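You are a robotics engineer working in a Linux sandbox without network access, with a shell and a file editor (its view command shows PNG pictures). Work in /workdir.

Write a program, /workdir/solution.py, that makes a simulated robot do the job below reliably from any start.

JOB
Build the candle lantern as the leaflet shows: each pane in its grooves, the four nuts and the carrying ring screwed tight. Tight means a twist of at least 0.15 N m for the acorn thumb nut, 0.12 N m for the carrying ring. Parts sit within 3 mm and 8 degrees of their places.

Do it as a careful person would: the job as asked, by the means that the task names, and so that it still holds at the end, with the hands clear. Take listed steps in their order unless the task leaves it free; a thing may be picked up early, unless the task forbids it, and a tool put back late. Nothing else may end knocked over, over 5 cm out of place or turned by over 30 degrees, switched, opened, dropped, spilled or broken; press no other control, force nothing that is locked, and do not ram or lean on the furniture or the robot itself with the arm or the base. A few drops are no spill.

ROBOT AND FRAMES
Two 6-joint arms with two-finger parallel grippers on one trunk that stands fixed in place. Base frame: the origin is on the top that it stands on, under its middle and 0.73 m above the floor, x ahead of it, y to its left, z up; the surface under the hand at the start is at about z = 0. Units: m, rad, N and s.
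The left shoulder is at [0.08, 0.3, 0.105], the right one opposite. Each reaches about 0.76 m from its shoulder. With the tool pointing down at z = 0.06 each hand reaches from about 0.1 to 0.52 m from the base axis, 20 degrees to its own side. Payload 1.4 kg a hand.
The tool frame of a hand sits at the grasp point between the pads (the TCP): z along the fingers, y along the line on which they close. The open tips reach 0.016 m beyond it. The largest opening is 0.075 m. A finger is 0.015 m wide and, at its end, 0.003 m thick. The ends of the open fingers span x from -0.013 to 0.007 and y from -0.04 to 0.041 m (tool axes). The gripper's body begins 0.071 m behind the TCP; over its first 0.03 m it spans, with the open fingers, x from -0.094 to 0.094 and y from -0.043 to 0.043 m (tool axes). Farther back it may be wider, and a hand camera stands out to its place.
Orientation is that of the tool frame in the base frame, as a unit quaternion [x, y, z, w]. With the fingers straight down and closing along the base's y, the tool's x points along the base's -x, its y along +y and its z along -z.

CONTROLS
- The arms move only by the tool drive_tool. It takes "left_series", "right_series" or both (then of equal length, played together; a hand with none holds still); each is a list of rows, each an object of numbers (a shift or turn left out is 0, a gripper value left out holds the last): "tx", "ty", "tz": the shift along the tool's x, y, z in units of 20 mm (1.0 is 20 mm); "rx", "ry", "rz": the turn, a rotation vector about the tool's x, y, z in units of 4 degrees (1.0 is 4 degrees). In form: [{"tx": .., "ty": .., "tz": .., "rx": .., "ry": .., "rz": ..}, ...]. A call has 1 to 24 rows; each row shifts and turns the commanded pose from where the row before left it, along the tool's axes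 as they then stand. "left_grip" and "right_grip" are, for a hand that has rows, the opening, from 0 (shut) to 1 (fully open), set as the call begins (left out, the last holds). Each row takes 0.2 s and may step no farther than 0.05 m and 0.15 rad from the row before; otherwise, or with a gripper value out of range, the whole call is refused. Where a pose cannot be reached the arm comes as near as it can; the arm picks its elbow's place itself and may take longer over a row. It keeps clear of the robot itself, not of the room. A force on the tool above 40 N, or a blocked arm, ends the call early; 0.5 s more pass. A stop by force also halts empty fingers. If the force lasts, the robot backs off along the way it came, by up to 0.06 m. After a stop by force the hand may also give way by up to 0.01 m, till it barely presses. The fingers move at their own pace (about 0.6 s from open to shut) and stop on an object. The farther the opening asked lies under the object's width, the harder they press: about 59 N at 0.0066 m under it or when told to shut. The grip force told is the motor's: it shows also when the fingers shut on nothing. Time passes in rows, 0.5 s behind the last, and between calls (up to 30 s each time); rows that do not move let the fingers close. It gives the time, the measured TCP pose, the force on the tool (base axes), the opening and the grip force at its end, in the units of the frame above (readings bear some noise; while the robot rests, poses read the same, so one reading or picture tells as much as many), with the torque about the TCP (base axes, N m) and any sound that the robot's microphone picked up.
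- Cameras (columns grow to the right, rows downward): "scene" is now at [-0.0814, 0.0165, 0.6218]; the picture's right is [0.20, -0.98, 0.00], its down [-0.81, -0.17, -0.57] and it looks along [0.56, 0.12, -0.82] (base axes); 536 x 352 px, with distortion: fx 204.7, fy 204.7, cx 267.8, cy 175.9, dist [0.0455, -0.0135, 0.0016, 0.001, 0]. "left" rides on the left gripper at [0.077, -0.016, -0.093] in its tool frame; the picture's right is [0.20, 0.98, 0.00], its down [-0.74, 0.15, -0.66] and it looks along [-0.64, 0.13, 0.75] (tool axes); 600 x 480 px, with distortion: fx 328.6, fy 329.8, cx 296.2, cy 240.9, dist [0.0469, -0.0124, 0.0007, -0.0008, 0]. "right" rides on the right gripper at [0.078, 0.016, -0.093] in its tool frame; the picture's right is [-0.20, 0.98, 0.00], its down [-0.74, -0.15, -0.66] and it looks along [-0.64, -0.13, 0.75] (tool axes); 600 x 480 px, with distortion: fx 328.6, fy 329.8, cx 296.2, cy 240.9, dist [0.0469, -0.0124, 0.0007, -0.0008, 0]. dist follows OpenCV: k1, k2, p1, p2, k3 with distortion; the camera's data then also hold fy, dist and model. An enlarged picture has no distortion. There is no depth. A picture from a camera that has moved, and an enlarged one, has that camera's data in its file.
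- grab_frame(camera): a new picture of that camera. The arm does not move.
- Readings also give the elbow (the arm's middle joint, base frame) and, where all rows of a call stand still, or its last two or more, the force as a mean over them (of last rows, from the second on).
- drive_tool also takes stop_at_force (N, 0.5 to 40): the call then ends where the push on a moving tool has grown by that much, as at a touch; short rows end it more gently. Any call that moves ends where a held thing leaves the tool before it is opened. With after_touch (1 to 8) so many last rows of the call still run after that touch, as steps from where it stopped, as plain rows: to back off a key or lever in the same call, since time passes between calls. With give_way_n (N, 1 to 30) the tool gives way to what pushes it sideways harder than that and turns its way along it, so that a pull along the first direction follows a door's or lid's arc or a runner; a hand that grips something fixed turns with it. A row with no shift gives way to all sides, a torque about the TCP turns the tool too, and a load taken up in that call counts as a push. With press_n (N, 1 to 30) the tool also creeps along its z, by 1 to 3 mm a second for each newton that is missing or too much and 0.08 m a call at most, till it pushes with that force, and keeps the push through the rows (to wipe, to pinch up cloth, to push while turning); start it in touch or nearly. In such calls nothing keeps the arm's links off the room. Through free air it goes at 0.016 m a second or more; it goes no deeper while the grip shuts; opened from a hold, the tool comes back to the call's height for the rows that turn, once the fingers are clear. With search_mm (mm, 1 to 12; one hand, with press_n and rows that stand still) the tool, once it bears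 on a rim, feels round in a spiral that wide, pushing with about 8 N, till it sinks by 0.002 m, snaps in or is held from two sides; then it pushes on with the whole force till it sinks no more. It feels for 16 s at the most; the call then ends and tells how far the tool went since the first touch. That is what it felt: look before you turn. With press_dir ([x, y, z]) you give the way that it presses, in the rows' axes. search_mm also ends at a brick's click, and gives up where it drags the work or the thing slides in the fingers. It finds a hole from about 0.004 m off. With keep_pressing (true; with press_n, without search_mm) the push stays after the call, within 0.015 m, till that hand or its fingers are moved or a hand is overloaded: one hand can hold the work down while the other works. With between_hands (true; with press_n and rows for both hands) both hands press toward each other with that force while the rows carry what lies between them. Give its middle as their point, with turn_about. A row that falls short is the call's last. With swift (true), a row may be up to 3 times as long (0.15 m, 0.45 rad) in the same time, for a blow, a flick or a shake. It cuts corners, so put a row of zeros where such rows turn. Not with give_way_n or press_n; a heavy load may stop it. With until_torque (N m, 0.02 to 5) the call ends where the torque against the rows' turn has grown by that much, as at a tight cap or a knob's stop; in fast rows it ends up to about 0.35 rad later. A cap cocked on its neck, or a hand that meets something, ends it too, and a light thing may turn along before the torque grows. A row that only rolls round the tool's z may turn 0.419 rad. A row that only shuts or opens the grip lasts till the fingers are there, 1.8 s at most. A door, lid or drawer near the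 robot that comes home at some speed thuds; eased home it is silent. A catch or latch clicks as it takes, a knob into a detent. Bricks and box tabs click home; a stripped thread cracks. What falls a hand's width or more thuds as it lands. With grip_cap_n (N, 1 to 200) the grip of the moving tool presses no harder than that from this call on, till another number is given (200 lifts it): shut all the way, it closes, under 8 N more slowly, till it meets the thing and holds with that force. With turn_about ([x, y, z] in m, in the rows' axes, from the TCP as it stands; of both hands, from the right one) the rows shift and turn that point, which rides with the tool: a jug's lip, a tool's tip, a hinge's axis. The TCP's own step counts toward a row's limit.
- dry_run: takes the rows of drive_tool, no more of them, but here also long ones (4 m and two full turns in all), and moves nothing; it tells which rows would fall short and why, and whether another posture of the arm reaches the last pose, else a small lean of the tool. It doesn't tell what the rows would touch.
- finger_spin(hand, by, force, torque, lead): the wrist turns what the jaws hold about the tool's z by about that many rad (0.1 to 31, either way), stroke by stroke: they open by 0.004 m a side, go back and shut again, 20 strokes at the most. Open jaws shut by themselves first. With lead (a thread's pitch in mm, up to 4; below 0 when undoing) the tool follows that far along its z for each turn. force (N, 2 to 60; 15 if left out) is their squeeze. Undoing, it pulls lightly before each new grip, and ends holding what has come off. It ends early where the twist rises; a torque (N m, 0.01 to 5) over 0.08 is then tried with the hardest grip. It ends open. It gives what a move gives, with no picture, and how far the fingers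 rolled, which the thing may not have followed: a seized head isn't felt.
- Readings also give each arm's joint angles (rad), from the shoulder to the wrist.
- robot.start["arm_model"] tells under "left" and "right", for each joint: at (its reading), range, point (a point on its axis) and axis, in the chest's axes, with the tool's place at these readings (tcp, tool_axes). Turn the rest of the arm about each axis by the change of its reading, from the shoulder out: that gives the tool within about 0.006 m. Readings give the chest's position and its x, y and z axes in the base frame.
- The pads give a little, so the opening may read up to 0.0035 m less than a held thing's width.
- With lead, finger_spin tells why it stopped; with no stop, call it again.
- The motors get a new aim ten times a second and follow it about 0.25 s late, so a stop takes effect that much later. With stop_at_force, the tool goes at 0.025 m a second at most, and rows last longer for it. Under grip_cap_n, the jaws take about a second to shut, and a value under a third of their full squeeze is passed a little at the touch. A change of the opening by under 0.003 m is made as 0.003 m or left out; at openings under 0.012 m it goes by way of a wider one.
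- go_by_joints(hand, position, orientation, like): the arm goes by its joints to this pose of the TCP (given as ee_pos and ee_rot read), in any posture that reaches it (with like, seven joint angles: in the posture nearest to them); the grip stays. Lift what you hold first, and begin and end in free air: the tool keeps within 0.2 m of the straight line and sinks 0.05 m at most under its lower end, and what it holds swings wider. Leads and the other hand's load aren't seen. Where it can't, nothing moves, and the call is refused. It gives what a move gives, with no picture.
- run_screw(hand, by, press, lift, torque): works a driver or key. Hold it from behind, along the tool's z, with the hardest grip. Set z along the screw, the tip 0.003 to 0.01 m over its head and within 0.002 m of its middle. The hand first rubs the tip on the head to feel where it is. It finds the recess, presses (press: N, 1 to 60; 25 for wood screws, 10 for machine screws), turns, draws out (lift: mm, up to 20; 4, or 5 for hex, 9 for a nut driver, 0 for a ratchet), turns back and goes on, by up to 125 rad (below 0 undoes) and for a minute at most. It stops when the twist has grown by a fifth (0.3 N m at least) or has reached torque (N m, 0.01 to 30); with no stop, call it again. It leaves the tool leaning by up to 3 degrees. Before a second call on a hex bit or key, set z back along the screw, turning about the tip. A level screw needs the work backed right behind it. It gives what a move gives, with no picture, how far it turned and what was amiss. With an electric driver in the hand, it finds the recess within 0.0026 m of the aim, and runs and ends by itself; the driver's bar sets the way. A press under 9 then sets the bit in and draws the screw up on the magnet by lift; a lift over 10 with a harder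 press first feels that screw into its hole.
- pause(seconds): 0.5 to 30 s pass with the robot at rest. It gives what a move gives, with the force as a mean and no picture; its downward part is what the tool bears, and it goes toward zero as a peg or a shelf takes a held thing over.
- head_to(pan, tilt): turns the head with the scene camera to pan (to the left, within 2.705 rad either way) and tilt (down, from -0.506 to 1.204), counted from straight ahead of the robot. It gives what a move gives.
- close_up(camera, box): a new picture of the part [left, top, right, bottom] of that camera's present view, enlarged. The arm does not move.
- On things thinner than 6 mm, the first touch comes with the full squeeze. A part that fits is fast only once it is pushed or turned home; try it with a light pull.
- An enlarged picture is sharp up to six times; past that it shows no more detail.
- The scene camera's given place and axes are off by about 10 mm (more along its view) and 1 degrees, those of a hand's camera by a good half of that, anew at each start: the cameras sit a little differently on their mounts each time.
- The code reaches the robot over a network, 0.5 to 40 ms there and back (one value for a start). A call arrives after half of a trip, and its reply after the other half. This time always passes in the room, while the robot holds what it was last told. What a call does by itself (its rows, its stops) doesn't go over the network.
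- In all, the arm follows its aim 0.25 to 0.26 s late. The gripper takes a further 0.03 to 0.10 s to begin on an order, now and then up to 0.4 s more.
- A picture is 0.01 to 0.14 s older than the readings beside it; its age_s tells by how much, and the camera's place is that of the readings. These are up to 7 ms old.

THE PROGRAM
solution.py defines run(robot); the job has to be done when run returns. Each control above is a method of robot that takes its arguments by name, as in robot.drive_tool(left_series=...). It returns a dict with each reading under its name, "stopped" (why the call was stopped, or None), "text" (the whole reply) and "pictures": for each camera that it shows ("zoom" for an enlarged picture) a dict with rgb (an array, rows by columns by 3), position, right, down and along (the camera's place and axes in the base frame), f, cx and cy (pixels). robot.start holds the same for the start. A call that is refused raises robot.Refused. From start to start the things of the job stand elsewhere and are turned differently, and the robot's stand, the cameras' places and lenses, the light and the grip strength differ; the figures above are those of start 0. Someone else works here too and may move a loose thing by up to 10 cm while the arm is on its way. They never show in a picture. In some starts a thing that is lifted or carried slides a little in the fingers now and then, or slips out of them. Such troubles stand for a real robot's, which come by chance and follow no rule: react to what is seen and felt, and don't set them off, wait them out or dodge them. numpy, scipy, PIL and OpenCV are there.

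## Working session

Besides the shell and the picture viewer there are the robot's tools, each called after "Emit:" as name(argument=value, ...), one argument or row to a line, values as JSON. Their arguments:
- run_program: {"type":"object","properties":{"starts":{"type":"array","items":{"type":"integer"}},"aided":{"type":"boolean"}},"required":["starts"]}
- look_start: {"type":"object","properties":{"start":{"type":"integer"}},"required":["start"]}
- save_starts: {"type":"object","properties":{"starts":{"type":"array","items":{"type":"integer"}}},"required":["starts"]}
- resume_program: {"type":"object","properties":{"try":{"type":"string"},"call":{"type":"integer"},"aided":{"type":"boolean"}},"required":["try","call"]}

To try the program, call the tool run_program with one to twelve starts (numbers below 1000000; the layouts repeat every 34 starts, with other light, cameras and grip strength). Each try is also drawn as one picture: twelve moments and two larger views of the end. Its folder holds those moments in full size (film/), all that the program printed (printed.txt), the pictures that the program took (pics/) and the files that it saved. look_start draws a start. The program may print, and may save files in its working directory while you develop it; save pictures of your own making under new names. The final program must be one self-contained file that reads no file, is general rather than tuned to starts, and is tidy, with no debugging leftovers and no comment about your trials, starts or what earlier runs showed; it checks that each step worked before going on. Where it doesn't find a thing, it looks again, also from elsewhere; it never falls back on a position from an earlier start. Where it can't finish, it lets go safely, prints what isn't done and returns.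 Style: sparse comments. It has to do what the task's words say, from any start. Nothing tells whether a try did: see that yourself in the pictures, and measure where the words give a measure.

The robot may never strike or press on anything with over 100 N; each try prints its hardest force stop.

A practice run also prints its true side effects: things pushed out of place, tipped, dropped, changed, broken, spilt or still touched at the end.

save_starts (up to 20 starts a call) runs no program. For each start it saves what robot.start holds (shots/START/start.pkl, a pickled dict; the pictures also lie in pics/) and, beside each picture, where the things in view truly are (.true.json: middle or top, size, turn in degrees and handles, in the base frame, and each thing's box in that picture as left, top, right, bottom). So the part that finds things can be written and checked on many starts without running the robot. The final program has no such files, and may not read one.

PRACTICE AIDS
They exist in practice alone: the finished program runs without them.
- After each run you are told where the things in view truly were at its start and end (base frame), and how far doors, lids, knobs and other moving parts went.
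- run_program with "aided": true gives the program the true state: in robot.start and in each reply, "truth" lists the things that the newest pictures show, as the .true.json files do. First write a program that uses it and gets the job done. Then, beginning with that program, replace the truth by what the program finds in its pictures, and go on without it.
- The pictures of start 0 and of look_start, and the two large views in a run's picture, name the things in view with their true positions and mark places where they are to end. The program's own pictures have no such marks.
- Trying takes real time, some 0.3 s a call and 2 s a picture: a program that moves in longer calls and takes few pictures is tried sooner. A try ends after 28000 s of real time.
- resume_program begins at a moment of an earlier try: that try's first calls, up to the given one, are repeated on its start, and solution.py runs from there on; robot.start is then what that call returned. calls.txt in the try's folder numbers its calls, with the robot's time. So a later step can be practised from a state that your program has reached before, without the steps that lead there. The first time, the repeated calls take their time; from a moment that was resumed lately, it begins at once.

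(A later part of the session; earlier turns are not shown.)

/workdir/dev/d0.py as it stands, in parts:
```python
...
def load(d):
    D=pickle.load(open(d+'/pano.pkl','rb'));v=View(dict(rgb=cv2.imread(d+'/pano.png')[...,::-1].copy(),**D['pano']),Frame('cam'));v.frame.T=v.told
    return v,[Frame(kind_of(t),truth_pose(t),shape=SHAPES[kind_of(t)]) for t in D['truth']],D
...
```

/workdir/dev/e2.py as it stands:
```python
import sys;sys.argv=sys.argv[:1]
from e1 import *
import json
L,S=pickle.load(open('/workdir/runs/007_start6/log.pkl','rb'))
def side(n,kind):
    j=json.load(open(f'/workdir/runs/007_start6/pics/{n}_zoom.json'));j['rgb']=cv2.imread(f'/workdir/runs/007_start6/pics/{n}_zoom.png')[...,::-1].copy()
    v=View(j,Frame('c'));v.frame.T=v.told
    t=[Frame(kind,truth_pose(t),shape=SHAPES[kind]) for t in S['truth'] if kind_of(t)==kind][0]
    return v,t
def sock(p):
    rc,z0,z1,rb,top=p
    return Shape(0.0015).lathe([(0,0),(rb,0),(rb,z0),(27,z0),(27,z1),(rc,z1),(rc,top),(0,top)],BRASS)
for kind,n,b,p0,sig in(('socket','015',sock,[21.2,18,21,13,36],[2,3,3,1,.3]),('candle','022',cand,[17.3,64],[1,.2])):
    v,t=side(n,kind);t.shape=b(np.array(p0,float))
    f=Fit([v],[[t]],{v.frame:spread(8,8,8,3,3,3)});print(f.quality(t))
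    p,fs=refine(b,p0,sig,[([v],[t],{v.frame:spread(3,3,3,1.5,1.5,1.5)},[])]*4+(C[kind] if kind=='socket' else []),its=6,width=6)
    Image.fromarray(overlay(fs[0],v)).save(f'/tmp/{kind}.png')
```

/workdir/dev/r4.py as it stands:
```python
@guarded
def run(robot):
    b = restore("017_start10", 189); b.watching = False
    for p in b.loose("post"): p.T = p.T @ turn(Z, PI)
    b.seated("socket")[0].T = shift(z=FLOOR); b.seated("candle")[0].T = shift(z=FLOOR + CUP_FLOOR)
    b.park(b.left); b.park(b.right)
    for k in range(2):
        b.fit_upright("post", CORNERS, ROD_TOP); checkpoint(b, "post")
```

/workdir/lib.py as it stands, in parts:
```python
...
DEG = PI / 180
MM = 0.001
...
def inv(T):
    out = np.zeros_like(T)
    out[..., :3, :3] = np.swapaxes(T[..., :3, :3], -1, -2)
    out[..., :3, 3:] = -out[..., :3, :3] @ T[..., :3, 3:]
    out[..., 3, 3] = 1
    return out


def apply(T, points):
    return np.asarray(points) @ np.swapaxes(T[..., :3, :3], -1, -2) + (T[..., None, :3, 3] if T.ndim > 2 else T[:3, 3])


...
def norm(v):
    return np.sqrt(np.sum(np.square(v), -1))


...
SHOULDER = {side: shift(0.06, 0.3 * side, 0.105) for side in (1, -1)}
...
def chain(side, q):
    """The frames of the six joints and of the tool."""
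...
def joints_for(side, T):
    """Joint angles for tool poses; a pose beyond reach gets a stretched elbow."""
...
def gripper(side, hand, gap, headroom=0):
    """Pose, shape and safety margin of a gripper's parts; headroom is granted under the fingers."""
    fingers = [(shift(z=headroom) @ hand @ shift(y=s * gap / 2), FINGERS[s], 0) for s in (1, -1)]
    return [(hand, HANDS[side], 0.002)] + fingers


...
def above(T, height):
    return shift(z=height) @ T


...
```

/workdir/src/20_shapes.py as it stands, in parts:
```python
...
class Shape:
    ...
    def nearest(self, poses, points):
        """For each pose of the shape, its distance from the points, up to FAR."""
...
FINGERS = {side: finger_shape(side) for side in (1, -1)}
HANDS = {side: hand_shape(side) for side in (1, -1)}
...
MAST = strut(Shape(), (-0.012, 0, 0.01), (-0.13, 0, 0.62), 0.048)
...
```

```bash
cd /workdir && cat dev/c2.py dev/c3.py dev/c4.py dev/c5.py | head -120; sed -n 205,248p src/20_shapes.py; python3 - <<'E'
import pickle
D=pickle.load(open('runs/035_start10/dry.pkl','rb'))
import collections,re
print(len(D));c=collections.Counter(re.sub(r'[\d.]+','#',d[2])[:200] for d in D)
for k,v in c.most_common(8):print(v,k)
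print([d[2] for d in D if 'body' in d[2]][:2])
E
```

```text
from util import *
from scipy.optimize import least_squares
out=pickle.load(open('/tmp/cal.pkl','rb'))
MASS=[(1,0.9,(0,0,.13)),(2,0.9,(-.05,0,.13)),(3,.4,(0,0,.05)),(4,.35,(0,0,.03)),(5,.7,(0,0,.07))]
def torque(sg,q):
    F=chain(sg,q);t=np.zeros(q.shape)
    for j,m,c in MASS:
        p=F[j][...,:3,:3]@np.array(c)+F[j][...,:3,3]
        for k in range(j+1): t[...,k]+=np.sum(np.cross(p-F[k][...,:3,3],[0,0,-9.8*m])*F[k][...,:3,JOINT_AXES[k]],-1)
    return t
def root(A):
    w,V=np.linalg.eigh(A);return (V*np.sqrt(np.maximum(w,0)))@V.T
for d in('006_start6','006_start1'):
  for sg in(1,-1):
    D=[o for o in out if o['d']==d and o['sg']==sg and o['Q']>.7];M=D[0]['M']
    q=joints_for(sg,np.array([o['told'] for o in D])@inv(M));C=np.array([o['cam'] for o in D]);tq=torque(sg,q)
    dirn=np.sign(np.diff(q,axis=0,prepend=q[:1]))
    N=np.diag(spread(.3,.3,.3,.05,.05,.05)**2)
    W=np.array([root(np.linalg.inv(np.linalg.inv(o['A']+np.eye(6))+N)) for o in D]);Wf=root(np.linalg.inv(np.linalg.inv(D[0]['Af']+np.eye(6))+N));Mf=D[0]['Mf']
    print(d,sg,len(D),'fingers',mmdeg(to_twist(inv(M)@Mf)),'tq',tq.mean(0),tq.std(0))
    for name,sig in dict(plain=dict(),base=dict(b=spread(5,5,5,1,1,1)),sag=dict(s=np.array([1e-6,.005,.005,.03,.03,.03])),lash=dict(l=np.full(6,.01)),gain=dict(g=np.full(6,.02)),sgn=dict(n=np.full(6,.01)),sin=dict(c=np.full(6,.02),e=np.full(6,.02)),sagbase=dict(s=np.array([1e-6,.005,.005,.03,.03,.03]),b=spread(5,5,5,1,1,1))).items():
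        S=dict(o=np.array([1,1,1,3,3,3])*DEG,m=spread(3.5,3.5,7,.6,.6,.6),w=spread(.5,.5,.3,.01,.01,.5));S.update(sig)
        def un(x): 
            P={k:np.zeros(6) for k in 'ombslgnwce'};P.update({k:x[6*i:6*i+6]*S[k] for i,k in enumerate(S)});return P
        def err(x):
            P=un(x);T=chain(sg,q+P['o']+P['s']*tq+P['l']*dirn+P['g']*(q-q.mean(0))+P['n']*np.tanh(tq/.05)+P['c']*np.sin(q)+P['e']*np.cos(q))[-1]
            T=SHOULDER[sg]@from_twist(P['b'])@inv(SHOULDER[sg])@T@M@from_twist(P['m'])
            B=D[0]['base'];return to_twist(inv(B@from_twist(P['w'])@inv(B)@C)@T),to_twist(inv(Mf)@M@from_twist(P['m']))
        def res(x):
            e,ef=err(x);return np.r_[(W@e[...,None]).ravel(),Wf@ef,x]
        r=least_squares(res,np.zeros(6*len(S)),loss='soft_l1',f_scale=2);e,_=err(r.x);P=un(r.x)
        lev=e[:,:3]+np.cross(e[:,3:],[0,0,.2])
        print(f'  {name:8s} cost {r.cost:6.0f} lev {np.sqrt((lev**2).mean(0))*1000} rot {np.sqrt((e[:,3:]**2).mean(0))/DEG} off {P["o"]/DEG} mount {mmdeg(P["m"])}',{k:(mmdeg(P[k]) if k=='b' else P[k]/DEG) for k in sig})
from util import *
from scipy.optimize import least_squares
out=pickle.load(open('/tmp/cal.pkl','rb'))
MASS=[(1,0.9,(0,0,.13)),(2,0.9,(-.05,0,.13)),(3,.4,(0,0,.05)),(4,.35,(0,0,.03)),(5,.7,(0,0,.07))]
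def torque(sg,q):
    F=chain(sg,q);t=np.zeros(q.shape)
    for j,m,c in MASS:
        p=F[j][...,:3,:3]@np.array(c)+F[j][...,:3,3]
        for k in range(j+1): t[...,k]+=np.sum(np.cross(p-F[k][...,:3,3],[0,0,-9.8*m])*F[k][...,:3,JOINT_AXES[k]],-1)
    return t
def root(A):
    w,V=np.linalg.eigh(A);return (V*np.sqrt(np.maximum(w,0)))@V.T
for d in('006_start6','006_start1'):
  for sg in(1,-1):
    D=[o for o in out if o['d']==d and o['sg']==sg and o['Q']>.7];M=D[0]['M']
    q=joints_for(sg,np.array([o['told'] for o in D])@inv(M));C0=np.array([o['cam'] for o in D]);tq=torque(sg,q)
    dirn=np.sign(np.diff(q,axis=0,prepend=q[:1]))
    N=np.diag(spread(.3,.3,.3,.05,.05,.05)**2)
    W=np.array([root(np.linalg.inv(np.linalg.inv(o['A']+np.eye(6))+N)) for o in D]);Wf=root(np.linalg.inv(np.linalg.inv(D[0]['Af']+np.eye(6))+N));Mf=D[0]['Mf']
    print(d,sg,len(D),'fingers',mmdeg(to_twist(inv(M)@Mf)),'tq',tq.mean(0),tq.std(0))
    for name,sig in dict(scale=dict(k=np.array([.02,0,0,0,0,0])),sagscale=dict(s=np.array([1e-6,.005,.005,.03,.03,.03]),k=np.array([.02,0,0,0,0,0])),all=dict(k=np.array([.02,0,0,0,0,0]),s=np.array([1e-6,.005,.005,.03,.03,.03]),b=spread(5,5,5,1,1,1))).items():
        S=dict(o=np.array([1,1,1,3,3,3])*DEG,m=spread(3.5,3.5,7,.6,.6,.6),w=spread(.5,.5,.3,.01,.01,.5));S.update(sig)
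        def un(x): 
            P={k:np.zeros(6) for k in 'ombslgnwcek'};P.update({k:x[6*i:6*i+6]*S[k] for i,k in enumerate(S)});return P
        def err(x):
            P=un(x);T=chain(sg,q+P['o']+P['s']*tq+P['l']*dirn+P['g']*(q-q.mean(0))+P['n']*np.tanh(tq/.05)+P['c']*np.sin(q)+P['e']*np.cos(q))[-1]
            T=SHOULDER[sg]@from_twist(P['b'])@inv(SHOULDER[sg])@T@M@from_twist(P['m'])
            B=D[0]['base'];C=C0.copy();o=B[:3,3]+[0,0,.157*0];C[:,:3,3]=o+(C[:,:3,3]-o)*(1+P['k'][0]);return to_twist(inv(B@from_twist(P['w'])@inv(B)@C)@T),to_twist(inv(Mf)@M@from_twist(P['m']))
        def res(x):
            e,ef=err(x);return np.r_[(W@e[...,None]).ravel(),Wf@ef,x]
        r=least_squares(res,np.zeros(6*len(S)),loss='soft_l1',f_scale=2);e,_=err(r.x);P=un(r.x)
        lev=e[:,:3]+np.cross(e[:,3:],[0,0,.2])
        print(f'  {name:8s} cost {r.cost:6.0f} lev {np.sqrt((lev**2).mean(0))*1000} rot {np.sqrt((e[:,3:]**2).mean(0))/DEG} off {P["o"]/DEG} mount {mmdeg(P["m"])}',{k:(P[k][0]*100 if k=='k' else mmdeg(P[k]) if k=='b' else P[k]/DEG) for k in sig})
from util import *
MASS=[(1,0.9,(0,0,.13)),(2,0.9,(-.05,0,.13)),(3,.75,(0,0,.07)),(5,.7,(0.005,0,.07))]
def torque(sg,q):
    F=chain(sg,q);t=np.zeros(q.shape)
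    for j,m,c in MASS:
        p=F[j][...,:3,:3]@np.array(c)+F[j][...,:3,3]
        for k in range(j+1): t[...,k]+=np.sum(np.cross(p-F[k][...,:3,3],[0,0,-9.8*m])*F[k][...,:3,JOINT_AXES[k]],-1)
    return t
if __name__=='__main__':
  ims=[];r=0
  for s in(3,5,11,14):
    D=pickle.load(open(f'/workdir/runs/013_start{s}/cal.pkl','rb'))
    for sg in(1,-1):
        S=[x for x in D['S'] if x[0]==sg];q=np.array([x[1] for x in S]);M=[m[1] for m in D['M'] if m[0]==sg][0]
        d=(joints_for(sg,D['B']@np.array([x[3] for x in S])@inv(M))-q)/DEG;t=torque(sg,q);dr=np.sign(np.diff(q,axis=0,prepend=q[:1]))
        for j in range(6): ims.append(scatter(t[:,j] if j else q[:,0],d[:,j],dr[:,j],f"{s} {sg} J{j+1}",yr=1.5))
        r+=1
  montage(ims,6)
from util import *
for s,sg in((3,-1),(3,1),(14,-1)):
    D=pickle.load(open(f'/workdir/runs/013_start{s}/cal.pkl','rb'))
    S=[x for x in D['S'] if x[0]==sg];q=np.array([x[1] for x in S]);M=[m[1] for m in D['M'] if m[0]==sg][0]
    T=D['B']@np.array([x[3] for x in S])@inv(M);R=chain(sg,q)[-1];print(s,sg)
    for qq,t,r in zip(q,T,R):
        e=to_twist(inv(r)@t);print(np.round(qq/DEG).astype(int),'tool',mmdeg(e).round(1),'world',mmdeg(np.r_[r[:3,:3]@e[:3],r[:3,:3]@e[3:]]).round(1))


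def plain(*boxes):
    s = Shape()
    for box in boxes:
        s.box(*(np.array(box).reshape(3, 2) * MM), DARK, outline=False)
    return s


def strut(s, a, b, half):
    corners = [np.add(end, d) for end in (a, b) for d in itertools.product((-half, half), repeat=3)]
    return s.solid(corners, DARK, outline=False)


def hand_shape(side):
    s = plain((-94, 7, -43, 43, -90, -71), (-94, -70, -20, 20, -110, -90))
    s.lathe([(30, -196), (30, -90)], DARK, shift(-0.044), outline=False)
    camera = 0.083, -0.017 * side, -0.104
    return strut(strut(s, camera, camera, 0.016), (-0.02, 0, -0.118), (0.07, -0.015 * side, -0.108), 0.005)


FINGERS = {side: finger_shape(side) for side in (1, -1)}
HANDS = {side: hand_shape(side) for side in (1, -1)}
ARM_LINKS = {1: plain((-32, 32, -38, 38, -32, 298)),
             2: plain((-90, -30, -36, 36, -20, 277), (-60, 34, -48, 48, -34, 34)),
             3: plain((-35, 35, -40, 40, -35, 40), (-90, 40, -35, 35, 40, 108))}
PEDESTAL = plain((-45, 50, -48, 48, -105, 35), (-38, 38, -112, 112, -105, -100))
# The mast and the pedestal with the margins that the controller keeps from them.
MAST = strut(Shape(), (-0.012, 0, 0.01), (-0.13, 0, 0.62), 0.048)
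FENCE = plain((-70, 75, -73, 73, -105, 60), (-60, 60, -135, 135, -105, -75))
SHAPES = {
    "base": base_shape(),
    "socket": Shape(0.002).lathe([(0, 0), (13, 0), (13, 17), (27, 17), (27, 20), (21, 20), (21, 36), (0, 36)], BRASS),
    "candle": Shape(0.003).lathe([(0, 0), (15.6, 0), (17.4, 2), (17.4, 62), (15.6, 64), (0, 64)], WAX)
    .lathe([(1, 64), (1, 72)], DARK, outline=False),
    "post": post_shape(False),
    "grooved post": post_shape(True),
    "pane": Shape().box((-PANE_HALF, PANE_HALF), (-0.0015, 0.0015), (0, PANE_HEIGHT), AMBER),
    "rack": Shape(0.006).box((-0.06, 0.06), (-0.085, 0.085), (0, 0.03), WOOD),
    "roof": roof_shape(),
    "nut": Shape(0.0012).lathe([(0, 0), (9.05, 0), (9.05, 5), (11.05, 7), (11.05, 19.3), (6.1, 26), (2.5, 28.7),
                                (0, 29)], BRASS),
    "ring": ring_shape(),
}
500
352 every row is in reach
10 right hand would fall short: row #, #, #, #, # (row #: the arm would meet the robot's body; short by # m and # rad; no clear posture reaches the last pose from here; it does with the tool turned by [-
10 right hand would fall short: row #, #, #, #, # (row #: the arm would meet the robot's body; short by # m and # rad; no clear posture reaches the last pose from here)
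8 right hand would fall short: row #, #, #, #, #, #, #, #, #, #, #, #, #, # (row #: the arm would meet the robot's body; short by # m and # rad; no clear posture reaches the last pose from here)
8 right hand would fall short: row #, #, #, #, #, #, # (row #: the arm would meet the robot's body; short by # m and # rad; no clear posture reaches the last pose from here)
8 right hand would fall short: row #, #, #, #, #, #, #, #, #, #, #, #, # (row #: the arm would meet the robot's body; short by # m and # rad; no clear posture reaches the last pose from here)
6 right hand would fall short: row #, #, #, #, #, #, #, #, #, #, #, #, #, #, # (row #: the arm would meet the robot's body; short by # m and # rad; no clear posture reaches the last pose from here)
6 right hand would fall short: row #, #, #, #, #, # (row #: the arm would meet the robot's body; short by # m and # rad; no clear posture reaches the last pose from here; it does with the tool turned by
["right hand would fall short: row 24 (row 24: the arm would meet the robot's body; short by 0.012 m and 0.0 rad; no clear posture reaches the last pose from here; it does with the tool turned by [-0.244, 0.105, 0.035] rad about the base axes)", "right hand would fall short: row 20, 21, 22, 23, 24 (row 20: the arm would meet the robot's body; short by 0.004 m and 0.0 rad; no clear posture reaches the last pose from here; it does with the tool turned by [-0.227, -0.122, -0.017] rad about the base axes)"]
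```

```bash
cd /workdir && sed -n 1,110p src/20_shapes.py && cat dev/util.py | head -20 && cat > dev/g1.py <<'E'
from util import *
import re
D=pickle.load(open('runs/035_start10/dry.pkl','rb'))
B=[];OK=[]
for ql,path,text in D:
    path=np.array(path);T=chain(-1,path)[-1]
    m=re.search(r'\(row (\d+): ([^;]*); short by ([\d.]+) m',text)
    if not m:OK.append(T);continue
    k=int(m[1])-12
    if k<1 or 'body' not in m[2]:continue
    B.append(above(T[k],float(m[3])));OK.append(T[:k])
B=np.array(B);OK=np.concatenate(OK);pickle.dump((B,OK),open('/tmp/fence.pkl','wb'));print(len(B),len(OK))
P=inv(SHOULDER[-1])
def boxd(b,p):
    b=np.array(b).reshape(3,2)*MM;return norm(np.maximum(np.maximum(b[:,0]-p,p-b[:,1]),0))
for T in B[::2]:
    out=[]
    for (G,sh,_),n in zip(gripper(-1,P@T,.075),'hff'):
        p=apply(G,sh.cloud);out+=[boxd((-45,50,-48,48,-105,35),p).min()*1000,boxd((-38,38,-112,112,-105,-100),p).min()*1000]
    print(np.round((P@T)[:3,3]*1000).astype(int),'tilt',int(np.arccos(-T[2,2])/DEG),np.round([out[0],out[1],min(out[2],out[4]),min(out[3],out[5])]).astype(int))
E
python3 dev/g1.py; grep -n "dry_run" -B12 -A3 dev/e3.py dev/r5.py dev/r4.py dev/e2.py dev/e1.py dev/h*.py | head -60
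```

```text
# ------------------------------------------------------------------ shapes

NOTHING, DARK, BRASS, COPPER, STEEL, SILVER, WAX, AMBER, WOOD, PAPER = range(10)
MAX_PLANES = 14
FAR = 0.025

ROD_AT, ROD_TOP, FLOOR, RIM = 0.052, 0.157, 0.018, 0.022
POST_HALF, POST_LENGTH = 0.01, 0.125
PANE_HALF, PANE_HEIGHT = 0.0465, 0.123
ROOF_PLATE, ROOF_CAP, STUD_TOP = 0.003, 0.061, 0.073
CUP_FLOOR, CUP_TOP, PEG_TOP = 0.02, 0.036, 0.028
HOOP_AT, HOOP_RADIUS, HOOP_HALF = 0.036, 0.021, 0.0045
EAVES = FLOOR + POST_LENGTH
SEAT_HEIGHT = {"nut": EAVES + ROOF_PLATE, "ring": EAVES + ROOF_CAP}
SLOTS = [shift(0, y, 0.006) for y in (-0.063, -0.021, 0.021, 0.063)]
CORNERS = turn(Z, degrees(0, 270, 90)) @ shift(-ROD_AT, -ROD_AT)
SIDES = turn(Z, degrees(0, 270, 90)) @ shift(0, -ROD_AT)


class Shape:
    """Convex solids, the edges that can form their outline, and surface points."""

    def __init__(self, spacing=0.004, creased=False):
        self.spacing, self.creased = spacing, creased
        self.edges = np.zeros((0, 13))
        self.cones = []
        self.planes = np.zeros((0, MAX_PLANES, 4))
        self.stuff = np.zeros(0, int)
        self.hulls = []
        self.cloud = np.zeros((0, 3))

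    def solid(self, corners, stuff, outline=True, cloud=True):
        corners = np.asarray(corners, float)
        hull = ConvexHull(corners)
        planes = hull.equations[np.unique(hull.equations.round(5) + 0.0, axis=0, return_index=True)[1]]
        self.planes = np.r_[self.planes, [planes[np.arange(MAX_PLANES) % len(planes)]]]
        self.stuff = np.r_[self.stuff, stuff]
        self.hulls.append(corners)
        for i, j in zip(*np.nonzero(hull.neighbors > np.arange(len(hull.simplices))[:, None])):
            n1, n2 = hull.equations[i, :3], hull.equations[hull.neighbors[i, j], :3]
            if outline and n1 @ n2 < 0.999:
                self.line(*corners[np.delete(hull.simplices[i], j)], n1, n2, stuff)
        for a, b, c in corners[hull.simplices] if cloud else ():
            a, b, c = min(((a, b, c), (b, c, a), (c, a, b)), key=lambda p: -norm(p[1] - p[2]))
            s, t = grid(*(np.linspace(0, 1, int(norm(p - a) / 0.011) + 2) for p in (b, c)))
            self.cloud = np.r_[self.cloud, (a + np.outer(s, b - a) + np.outer(t, c - a))[s + t < 1.001]]
        self.cloud = np.unique(self.cloud.round(4), axis=0)
        return self

    def box(self, xs, ys, zs, stuff, **options):
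        return self.solid(list(itertools.product(xs, ys, zs)), stuff, **options)

    def line(self, a, b, n1, n2, stuff):
        count = max(2, int(norm(b - a) / self.spacing))
        t = (np.arange(count) + 0.5) / count
        rest = np.tile(np.r_[unit(b - a), n1, n2, stuff], (count, 1))
        self.edges = np.r_[self.edges, np.c_[a + np.outer(t, b - a), rest]]

    def lathe(self, profile, stuff, T=np.eye(4), outline=True, hollow=False):
        """A turned body; the profile is (radius, height) in mm, with the material on its left."""
        p = np.array(profile, float) * MM
        step = np.diff(p, axis=0)
        normal = unit(np.c_[step[:, 1], -step[:, 0]])

        def circle(r, z, count):
            a = 2 * PI * np.arange(count) / count
            return np.c_[r * np.cos(a), r * np.sin(a), np.full(count, z)]

        for (r0, z0), (r1, z1), n in zip(p, p[1:], normal):
            if z1 > z0 and not hollow:
                self.solid(apply(T, np.r_[circle(r0, z0, 12), circle(r1, z1, 12)]), stuff, False, False)
            if z1 > z0 and outline:
                self.cones.append((T, r0, z0, r1, z1, n, stuff))
            for t in np.linspace(0, 1, int(np.hypot(r1 - r0, z1 - z0) / 0.008) + 2)[1:]:
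                r = r0 + t * (r1 - r0)
                self.cloud = np.r_[self.cloud, apply(T, circle(r, z0 + t * (z1 - z0), int(r * 700) + 3))]
        for (r, z), n1, n2 in zip(p[1:], normal, normal[1:]):
            if outline and n1[0] * n2[1] - n1[1] * n2[0] > 0:
                count = max(12, int(2 * PI * r / self.spacing))
                parts = [np.cross([0, 0, 1], circle(1, 0, count)), circle(*n1, count), circle(*n2, count)]
                rows = [apply(T, circle(r, z, count))] + [v @ T[:3, :3].T for v in parts] + [np.full(count, stuff)]
                self.edges = np.r_[self.edges, np.column_stack(rows)]
        return self

    def outline(self, eye):
        """Rows of point, tangent, outward direction and material (none for a crease), as seen from the eye."""
        e = self.edges
        facing = np.array([np.sum(unit(eye - e[:, :3]) * e[:, k:k + 3], 1) for k in (6, 9)])
        crease = self.creased & (facing > 0.1).all(0)
        rows = [np.c_[e[:, :6], e[:, 6:9] + e[:, 9:12], e[:, 12] * ~crease][crease | (facing.prod(0) < 0)]]
        for T, r0, z0, r1, z1, n, stuff in self.cones:
            x, y, z = T[:3, :3].T @ (eye - T[:3, 3])
            cosine = (n[0] * r0 + n[1] * (z0 - z)) / (n[0] * np.hypot(x, y) + 1e-9)
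            count = int(np.hypot(r1 - r0, z1 - z0) / self.spacing + 0.6)
            if abs(cosine) < 1 and count:
                t = np.tile((np.arange(count) + 0.5) / count, 2)
                a = np.arctan2(y, x) + np.repeat([-1, 1], count) * np.arccos(cosine)
                r, c, s, one = r0 + t * (r1 - r0), np.cos(a), np.sin(a), np.ones(2 * count)
                along = unit(np.c_[(r1 - r0) * c, (r1 - r0) * s, (z1 - z0) * one])
                out = np.c_[n[0] * c, n[0] * s, n[1] * one]
                point = apply(T, np.c_[r * c, r * s, z0 + t * (z1 - z0)])
                rows.append(np.c_[point, along @ T[:3, :3].T, out @ T[:3, :3].T, stuff * one])
        return np.vstack(rows)

    def corners(self):
        points = np.vstack(self.hulls)
        return points[ConvexHull(points).vertices]

import sys; sys.path.insert(0,'/workdir')
from lib import *
import pickle
from PIL import Image
np.set_printoptions(precision=2,suppress=True,linewidth=200)
def overlay(fit,view,sc=1,crop=False,gamma=0.7):
    im=cv2.resize((255*(view.rgb/255)**gamma).astype(np.uint8),None,fx=sc,fy=sc,interpolation=cv2.INTER_CUBIC)
    U=[]
    for t in fit.traces:
        if t.view is view:
            U.append(t.uv)
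            for p,a in zip(t.uv,t.agreement()): cv2.circle(im,tuple(np.round(((p+0.5)*sc-0.5)*4).astype(int)),4,(0,255,0) if a else (255,0,0),-1,cv2.LINE_AA,2)
    if crop and U:
        U=np.vstack(U)*sc;a=np.maximum(U.min(0)-25,0).astype(int);b=(U.max(0)+25).astype(int);im=im[a[1]:b[1],a[0]:b[0]]
    return im
def montage(ims,cols,f='/tmp/a.png'):
    w=max(i.shape[1] for i in ims);h=max(i.shape[0] for i in ims);W=np.zeros((h*((len(ims)+cols-1)//cols),w*cols,3),np.uint8)
    for k,i in enumerate(ims): W[k//cols*h:k//cols*h+i.shape[0],k%cols*w:k%cols*w+i.shape[1]]=i
    Image.fromarray(W).save(f)
def mmdeg(x): return np.r_[x[:3]*1000,x[3:]/DEG]
113 5420
[ 52 290 -66] tilt 9 [189 167 175 140]
[-56 206  17] tilt 3 [121 197 118 121]
[  0 227 -49] tilt 25 [122 128 104  86]
[ 92 564 -63] tilt 41 [368 310 459 408]
[ 47 352 -87] tilt 15 [255 216 232 188]
[-29 466 -29] tilt 20 [307 276 347 311]
[  5 279  33] tilt 10 [199 237 172 172]
[ 64 434 -55] tilt 50 [238 180 316 270]
[138 -31  -3] tilt 21 [  7 142  52 120]
[-19 286 -38] tilt 45 [150 111 155 135]
[-44 493 -33] tilt 56 [370 313 364 316]
[ 49 137 -36] tilt 2 [ 45 135  22  48]
[-39 404 -75] tilt 18 [263 218 284 235]
[143  41 -86] tilt 7 [32 73 10 49]
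[-44 157 -96] tilt 17 [41 70 59 23]
[ 91 157 -61] tilt 13 [  0 102  94  57]
[ 49 269   1] tilt 14 [179 187 155 144]
[ 67 125 -38] tilt 0 [ 35 133  15  46]
[ 40 381   3] tilt 50 [197 168 251 237]
[-31 236  12] tilt 9 [149 197 127 130]
[  9 162 -54] tilt 3 [  5 120  90  48]
[145 173 -45] tilt 46 [ 29  44  97 119]
[122   8 -40] tilt 7 [  8 134   7  65]
[-49 136 -73] tilt 2 [29 98 61 14]
[ 10 146 -51] tilt 15 [ 45 116  29  33]
[ 69 360 -44] tilt 14 [247 210 225 185]
[123  11 -32] tilt 0 [ 29 145   6  68]
[  5 337  -1] tilt 45 [132 127 229 219]
[ 45  93 -10] tilt 11 [ 20 155  18  73]
[ 24 539 -31] tilt 47 [332 279 426 380]
[-40 510  -2] tilt 57 [320 270 381 343]
[ 96 161  -4] tilt 30 [  0 122  86 104]
[-39 411 -67] tilt 56 [251 190 274 220]
[137 341 -48] tilt 52 [214 162 217 186]
[-10 265 -35] tilt 13 [141 140 119 114]
[ 81 267  -8] tilt 47 [167 158 146 149]
[144   2  -1] tilt 16 [ 21 156  58 125]
[ -7 217 -85] tilt 14 [ 55  76 107  73]
[90 44 12] tilt 10 [ 46 181  29 102]
[  1 217 -38] tilt 8 [ 95 161 145  95]
[-13 150 -28] tilt 19 [ 59 136  36  55]
[103 110 -23] tilt 8 [ 14 147  65  67]
[ 95 524 -54] tilt 50 [352 292 395 345]
[-16 115 -17] tilt 11 [ 19 151   1  66]
[135 -37 -23] tilt 49 [  0  59   2 102]
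[ 14 309 -18] tilt 25 [175 172 186 176]
[ -9 394 -85] tilt 18 [218 175 286 236]
[139 -27 -20] tilt 6 [ 19 143   0  89]
[-58 103 -35] tilt 21 [  0 110   0  56]
[ 23 170 -89] tilt 1 [74 83 51 16]
[ 98 128 -94] tilt 14 [51 87 28 27]
[ 11 246 -54] tilt 23 [154 141 131  98]
[ 27 176  15] tilt 14 [108 181  81 103]
[ 50 334 -59] tilt 22 [196 164 216 183]
[ 99 235 -50] tilt 47 [ 39  37 140 123]
[-15 138 -33] tilt 0 [ 19 138  63  52]
[-46 497 -30] tilt 38 [295 254 398 357]
```

```bash
cd /workdir && sed -n 110,135p src/20_shapes.py && cat > dev/g2.py <<'E'
from util import *
from scipy.optimize import differential_evolution as de
B,OK=pickle.load(open('/tmp/fence.pkl','rb'))
P=inv(SHOULDER[-1]);B=P@B;OK=P@OK
near=lambda T:norm(T[:,:2,3])<.26
mast=lambda T:np.min([sh.nearest(G,MAST.cloud) for G,sh,_ in gripper(-1,SHOULDER[-1]@T,.075)],0)
B=B[near(B)&(mast(B)>.02)];OK=OK[near(OK)];print(len(B),len(OK))
H=HANDS[-1].cloud;cam=H[:,0]>.02;motor=(H[:,2]<-.0905)&~cam
parts=dict(plate=H[~cam&~motor],motor=H[motor],cam=H[H[:,0]>.06],fing=np.r_[FINGERS[1].cloud+[0,.0375,0],FINGERS[-1].cloud-[0,.0375,0]])
def pts(T):return {k:apply(T,v[::max(1,len(v)//150)])*1000 for k,v in parts.items()}
def box(p,b):
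    b=np.array(b).reshape(3,2);d=np.maximum(b[:,0]-p,p-b[:,1]);return (norm(np.maximum(d,0))+np.minimum(d.max(-1),0)).min(-1)
PB,PO=pts(B),pts(OK)
d=lambda Q,b:np.column_stack([box(Q[k],b) for k in parts])
a,b=(-45,50,-48,48,-105,35),(-38,38,-112,112,-105,-100)
print('OK minima',list(parts));print(np.sort(d(PO,a),0)[[0,1,2,4,8,16]].round());print(np.sort(d(PO,b),0)[[0,1,2,4,8,16]].round())
for T,x,y in zip(B,d(PB,a),d(PB,b)):
    if min(x[[0,1,3]].min(),y.min())>24:print(np.round(T[:3,3]*1000).astype(int),'tilt',int(np.arccos(-T[2,2])/DEG),x.round(),y.round(),joints_for(-1,SHOULDER[-1]@T).round(1))
print(np.sort(np.minimum(d(PB,a),d(PB,b))[:,[0,1,3]].min(1)).round())
E
python3 dev/g2.py
```

```text
    def core(self):
        """The middle of the largest solid of the main material."""
        main = [hull for hull, stuff in zip(self.hulls, self.stuff) if stuff == self.stuff[0]]
        return max(main, key=lambda hull: ConvexHull(hull).volume).mean(0)

    def field(self):
        low, high = self.corners.min(0) - FAR - 0.003, self.corners.max(0) + FAR + 0.003
        cell = (np.prod(high - low) / 4e5) ** (1 / 3)
        x, y, z = np.meshgrid(*(np.arange(a, b + cell, cell, np.float32) for a, b in zip(low, high)),
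                              indexing="ij", sparse=True)
        values = FAR
        for planes in self.planes.astype(np.float32):
            heights = (a * x + b * y + (c * z + d) for a, b, c, d in np.unique(planes, axis=0))
            values = np.minimum(values, functools.reduce(np.maximum, heights))
        return low, cell, values.astype(np.float16)

    def distance(self, points):
        low, cell, values = self.field
        index = np.clip(np.rint((points - low) / cell).astype(np.int32), 0, np.array(values.shape, np.int32) - 1)
        return values[index[..., 0], index[..., 1], index[..., 2]].astype(float)

    def nearest(self, poses, points):
        """For each pose of the shape, its distance from the points, up to FAR."""
        centre = (self.corners.min(0) + self.corners.max(0)) / 2
29 2088
OK minima ['plate', 'motor', 'cam', 'fing']
[[ 0. 25. -9. -0.]
 [ 3. 29. -9.  0.]
 [ 4. 30. -8.  1.]
 [13. 35. -7.  2.]
 [17. 41. -4.  6.]
 [24. 45. -2.  9.]]
[[ 40.  60.   1.  18.]
 [ 50.  70.   5.  20.]
 [ 60.  73.   9.  23.]
 [ 63.  83.  11.  24.]
 [ 70.  92.  21.  26.]
 [ 74. 102.  33.  31.]]
[ 86  89 -58] tilt 5 [ 36.  36. -10.  43.] [113. 149. 121.  37.] [ 0.7 -0.5  2.5  1.   0.   0.2]
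[138 -31  -3] tilt 21 [52. 69.  7. 53.] [170. 199. 142. 120.] [-0.2 -0.7  2.4  1.1  0.   0.1]
[ 49 137 -36] tilt 2 [ 45.  71. 104.  24.] [135. 167. 154.  48.] [ 1.  -0.5  2.4  1.2  0.   1.2]
[ 91 157 -61] tilt 13 [88. 76. -4. 94.] [111. 148. 102.  58.] [ 1.1 -0.4  2.4  0.9 -0.1 -0.3]
[133  -3 -28] tilt 0 [67. 82. 26. 64.] [164. 198. 161.  99.] [ 0.  -0.4  2.3  1.2  0.  -0.2]
[ 68 118 -62] tilt 15 [28. 45. -7. 34.] [105. 137.  97.  43.] [ 1.1 -0.6  2.6  0.9  0.1  0.4]
[145 173 -45] tilt 46 [83. 67. 29. 97.] [119. 125.  44. 119.] [ 1.  -0.8  2.7  0.4  0.2  0.2]
[149  87 -73] tilt 4 [90. 81. -3. 93.] [123. 161. 106.  87.] [ 0.5 -0.2  2.4  0.9 -0.  -0.1]
[ 96 161  -4] tilt 30 [78. 72. -5. 86.] [155. 186. 122. 104.] [ 1.  -0.7  2.4  0.9 -0.2 -0.3]
[151 -38 -70] tilt 17 [54. 51. -3. 51.] [119. 147.  84.  96.] [-0.3 -0.5  2.6  0.9 -0.2 -0.6]
[144   2  -1] tilt 16 [64. 81. 21. 60.] [179. 208. 156. 125.] [ 0.  -0.6  2.3  1.2 -0.1 -0.3]
[90 44 12] tilt 10 [48. 82. 46. 30.] [182. 216. 181. 102.] [ 0.4 -0.7  2.3  1.4  0.   0. ]
[103 110 -23] tilt 8 [62. 69. 14. 65.] [147. 184. 149.  67.] [ 0.9 -0.4  2.3  1.1 -0.  -0.3]
[134 123 -53] tilt 47 [30. 47. 57. 36.] [ 98. 110.  34.  96.] [ 1.2 -0.8  2.7  0.7  0.7  0.9]
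[ 98 128 -94] tilt 14 [ 51.  64. 112.  28.] [ 87. 115. 144.  27.] [ 0.9 -0.3  2.5  1.  -0.2 -1.8]
[ 99 235 -50] tilt 47 [122.  85.  39. 140.] [121. 123.  37. 123.] [ 1.1 -0.6  2.7  0.2 -0.1 -0.1]
[-0.  0.  0.  4.  7.  7. 10. 11. 15. 18. 19. 21. 21. 24. 27. 28. 30. 30. 36. 51. 52. 58. 60. 62. 64. 67. 72. 81. 85.]
```

```bash
cd /workdir && cat >> dev/g2.py <<'E'
def cyl(p,r,top,cx=0):
    d=np.stack([np.hypot(p[...,0]-cx,p[...,1])-r,p[...,2]-top],-1);return (norm(np.maximum(d,0))+np.minimum(d.max(-1),0)).min(-1)
qB,qO=joints_for(-1,SHOULDER[-1]@B),joints_for(-1,SHOULDER[-1]@OK)
def own(T,q):
    F=inv(chain(-1,q)[1])@SHOULDER[-1]@T;return np.column_stack([box(apply(F,v[::max(1,len(v)//150)])*1000,(-32,32,-38,38,-32,298)) for v in parts.values()])
print('own OK',np.sort(own(OK,qO),0)[[0,1,2,4,8,16]].round())
dc=lambda Q:np.column_stack([cyl(Q[k],0,35) for k in parts])
print('cyl OK',np.sort(dc(PO),0)[[0,1,2,4,8,16]].round())
for T,x,y,z,q in zip(B,dc(PB),d(PB,b),own(B,qB),qB):print(np.round(T[:3,3]*1000).astype(int),x.round(),y.round(),z.round(),q.round(1))
E
python3 dev/g2.py | tail -42
```

```text
[-0.  0.  0.  4.  7.  7. 10. 11. 15. 18. 19. 21. 21. 24. 27. 28. 30. 30. 36. 51. 52. 58. 60. 62. 64. 67. 72. 81. 85.]
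own OK [[ 9. 42. -7. -1.]
 [15. 43. -7. -0.]
 [17. 44. -5.  1.]
 [18. 45. -4.  2.]
 [20. 48. -2.  7.]
 [25. 53. -0.  9.]]
cyl OK [[60. 81. 26. 53.]
 [62. 86. 31. 53.]
 [62. 87. 33. 53.]
 [64. 89. 39. 55.]
 [69. 93. 40. 57.]
 [77. 98. 46. 60.]]
[ 86  89 -58] [103. 102.  39. 105.] [113. 149. 121.  37.] [44. 61. -7. 37.] [ 0.7 -0.5  2.5  1.   0.   0.2]
[ 51 139 -31] [ 96. 126. 110.  75.] [133. 167. 140.  52.] [51. 90. 49. 26.] [ 1.1 -0.5  2.4  1.2 -0.3 -1.3]
[138 -31  -3] [110. 105.  24. 114.] [170. 199. 142. 120.] [71. 80. -5. 60.] [-0.2 -0.7  2.4  1.1  0.   0.1]
[ 57 145 -66] [110. 123. 185.  87.] [104. 140. 139.  18.] [ 50.  78. 117.  24.] [ 1.  -0.4  2.5  1.1  0.   1.5]
[ 49 137 -36] [102. 132. 153.  79.] [135. 167. 154.  48.] [54. 96. 97. 28.] [ 1.  -0.5  2.4  1.2  0.   1.2]
[143  41 -86] [100. 114. 144.  77.] [ 73. 107. 153.  50.] [33. 56. 85. 13.] [ 0.7 -0.4  2.6  1.   0.1 -1.4]
[ 91 157 -61] [145. 140.  55. 149.] [111. 148. 102.  58.] [88. 97.  7. 84.] [ 1.1 -0.4  2.4  0.9 -0.1 -0.3]
[133  -3 -28] [122. 127.  40. 123.] [164. 198. 161.  99.] [75. 88. -2. 58.] [ 0.  -0.4  2.3  1.2  0.  -0.2]
[ 67 125 -38] [ 98. 119. 131.  76.] [133. 160. 167.  48.] [47. 81. 78. 20.] [ 1.4 -0.5  2.4  1.2  0.  -1.3]
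[ 68 118 -62] [ 97.  97.  52. 103.] [105. 137.  97.  43.] [35. 54. -1. 31.] [ 1.1 -0.6  2.6  0.9  0.1  0.4]
[145 173 -45] [152. 121.  80. 166.] [119. 125.  44. 119.] [80. 72. 32. 92.] [ 1.  -0.8  2.7  0.4  0.2  0.2]
[122   8 -40] [ 77. 107.  73.  62.] [135. 175. 134.  65.] [33. 70. 21.  9.] [ 0.2 -0.6  2.5  1.2 -0.1 -0.9]
[123  11 -32] [ 80. 108. 110.  57.] [145. 175. 164.  68.] [34. 74. 60.  7.] [ 0.4 -0.6  2.4  1.3 -0.  -1.2]
[ 45  93 -10] [69. 94. 38. 67.] [158. 188. 155.  73.] [37. 67. -4. 11.] [ 1.2 -0.7  2.4  1.3 -0.1 -0.6]
[149  87 -73] [158. 148.  64. 162.] [123. 161. 106.  87.] [101. 101.  13. 101.] [ 0.5 -0.2  2.4  0.9 -0.  -0.1]
[ 96 161  -4] [135. 127.  40. 142.] [155. 186. 122. 104.] [90. 98.  7. 88.] [ 1.  -0.7  2.4  0.9 -0.2 -0.3]
[151 -38 -70] [105. 111.  60. 102.] [119. 147.  84.  96.] [44. 65. -5. 31.] [-0.3 -0.5  2.6  0.9 -0.2 -0.6]
[144   2  -1] [116. 119.  29. 117.] [179. 208. 156. 125.] [76. 90. -0. 62.] [ 0.  -0.6  2.3  1.2 -0.1 -0.3]
[90 44 12] [ 92. 104.  48.  95.] [182. 216. 181. 102.] [65. 77. -7. 31.] [ 0.4 -0.7  2.3  1.4  0.   0. ]
[103 110 -23] [126. 129.  37. 127.] [147. 184. 149.  67.] [79. 93.  2. 68.] [ 0.9 -0.4  2.3  1.1 -0.  -0.3]
[135 -37 -23] [62. 88. 68. 53.] [120. 137.  59. 102.] [ 8. 47.  1.  2.] [-1.  -0.7  2.6  1.3 -0.9 -1.6]
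[ 19 137 -30] [ 77. 108.  89.  60.] [126. 158. 110.  53.] [31. 72. 19.  6.] [ 1.1 -0.7  2.5  1.2 -0.5 -1.3]
[134 123 -53] [ 99. 103. 107. 100.] [ 98. 110.  34.  96.] [26. 54. 41. 29.] [ 1.2 -0.8  2.7  0.7  0.7  0.9]
[139 -27 -20] [ 81. 102. 161.  58.] [143. 178. 196.  89.] [ 39.  70. 112.  13.] [ 0.3 -0.6  2.4  1.3  0.1 -1.6]
[-32 106   2] [ 69. 113.  78.  54.] [169. 200. 165.  86.] [43. 84. 34.  8.] [ 1.9 -0.7  2.3  1.4 -0.2 -1. ]
[-58 103 -35] [61. 82. 47. 56.] [128. 160. 110.  56.] [18. 53. -2. -1.] [ 1.9 -0.8  2.5  1.2 -0.3 -0.8]
[ 23 170 -89] [129. 146. 187. 106.] [ 83. 120. 120.  19.] [ 64.  94. 118.  42.] [ 1.2 -0.3  2.5  0.9  0.   1.4]
[ 98 128 -94] [116. 129. 173.  93.] [ 87. 115. 144.  27.] [ 50.  74. 101.  27.] [ 0.9 -0.3  2.5  1.  -0.2 -1.8]
[ 99 235 -50] [183. 138.  98. 198.] [121. 123.  37. 123.] [114.  96.  46. 127.] [ 1.1 -0.6  2.7  0.2 -0.1 -0.1]
```

```bash
cd /workdir && cat >> dev/g2.py <<'E'
print('---')
ownB=own(B,qB)
AO=np.concatenate([PO[k] for k in parts],1);AO=AO[box(AO,(-90,90,-160,160,-110,70))<0];AB=np.concatenate([PB[k] for k in parts],1)
rest=ownB.min(1)>14
for top in(-70,-50,-35,-20,0,20,35):
  for x1 in(40,50,60,70):
    ys=[y for y in range(20,130,3) if box(AO,(-x1,x1,-y,y,-105,top)).min()>-1]
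    if ys:print(top,x1,ys[-1],np.minimum(box(AB[rest],(-x1,x1,-ys[-1],ys[-1],-105,top)),99).round())
E
python3 dev/g2.py | sed -n '/---/,$p'
```

```text
---
-70 40 71 [45. 31. 35. 26. 25. 37. 43. 29. 34.]
-70 50 59 [56. 38. 45. 32. 35. 49. 53. 32. 40.]
-70 60 47 [67. 47. 56. 43. 45. 61. 63. 37. 49.]
-70 70 44 [70. 50. 58. 45. 47. 56. 64. 34. 51.]
-50 40 71 [37. 25. 28. 20. 14. 34. 34. 21. 21.]
-50 50 59 [48. 29. 39. 28. 24. 46. 44. 24. 29.]
-50 60 47 [59. 36. 51. 39. 34. 48. 55. 28. 41.]
-50 70 41 [65. 37. 55. 45. 39. 44. 58. 28. 46.]
-35 40 71 [32. 17. 26. 18.  6. 34. 30. 17. 19.]
-35 50 59 [44. 21. 35. 24. 18. 43. 41. 21. 28.]
-35 60 47 [53. 27. 44. 36. 30. 36. 52. 24. 40.]
-35 70 29 [66. 34. 60. 54. 48. 37. 67. 37. 58.]
-20 40 68 [28. 14. 24. 17.  9. 37. 33. 14. 22.]
-20 50 56 [36. 18. 32. 26. 21. 33. 43. 21. 31.]
-20 60 29 [59. 32. 54. 47. 48. 35. 68. 40. 58.]
-20 70 29 [58. 28. 52. 47. 48. 29. 67. 36. 58.]
0 40 44 [39. 28. 34. 27. 33. 40. 57. 36. 44.]
0 50 44 [39. 24. 32. 26. 33. 33. 55. 32. 43.]
0 60 29 [51. 30. 44. 41. 48. 34. 68. 40. 58.]
0 70 26 [46. 28. 46. 44. 51. 29. 70. 39. 61.]
20 40 38 [34. 33. 34. 28. 39. 44. 62. 41. 50.]
20 50 35 [37. 30. 37. 31. 42. 39. 64. 39. 52.]
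20 60 26 [45. 32. 42. 39. 51. 36. 71. 43. 61.]
35 40 38 [31. 33. 34. 25. 39. 44. 62. 41. 50.]
35 50 29 [40. 35. 42. 34. 48. 42. 70. 45. 58.]
```

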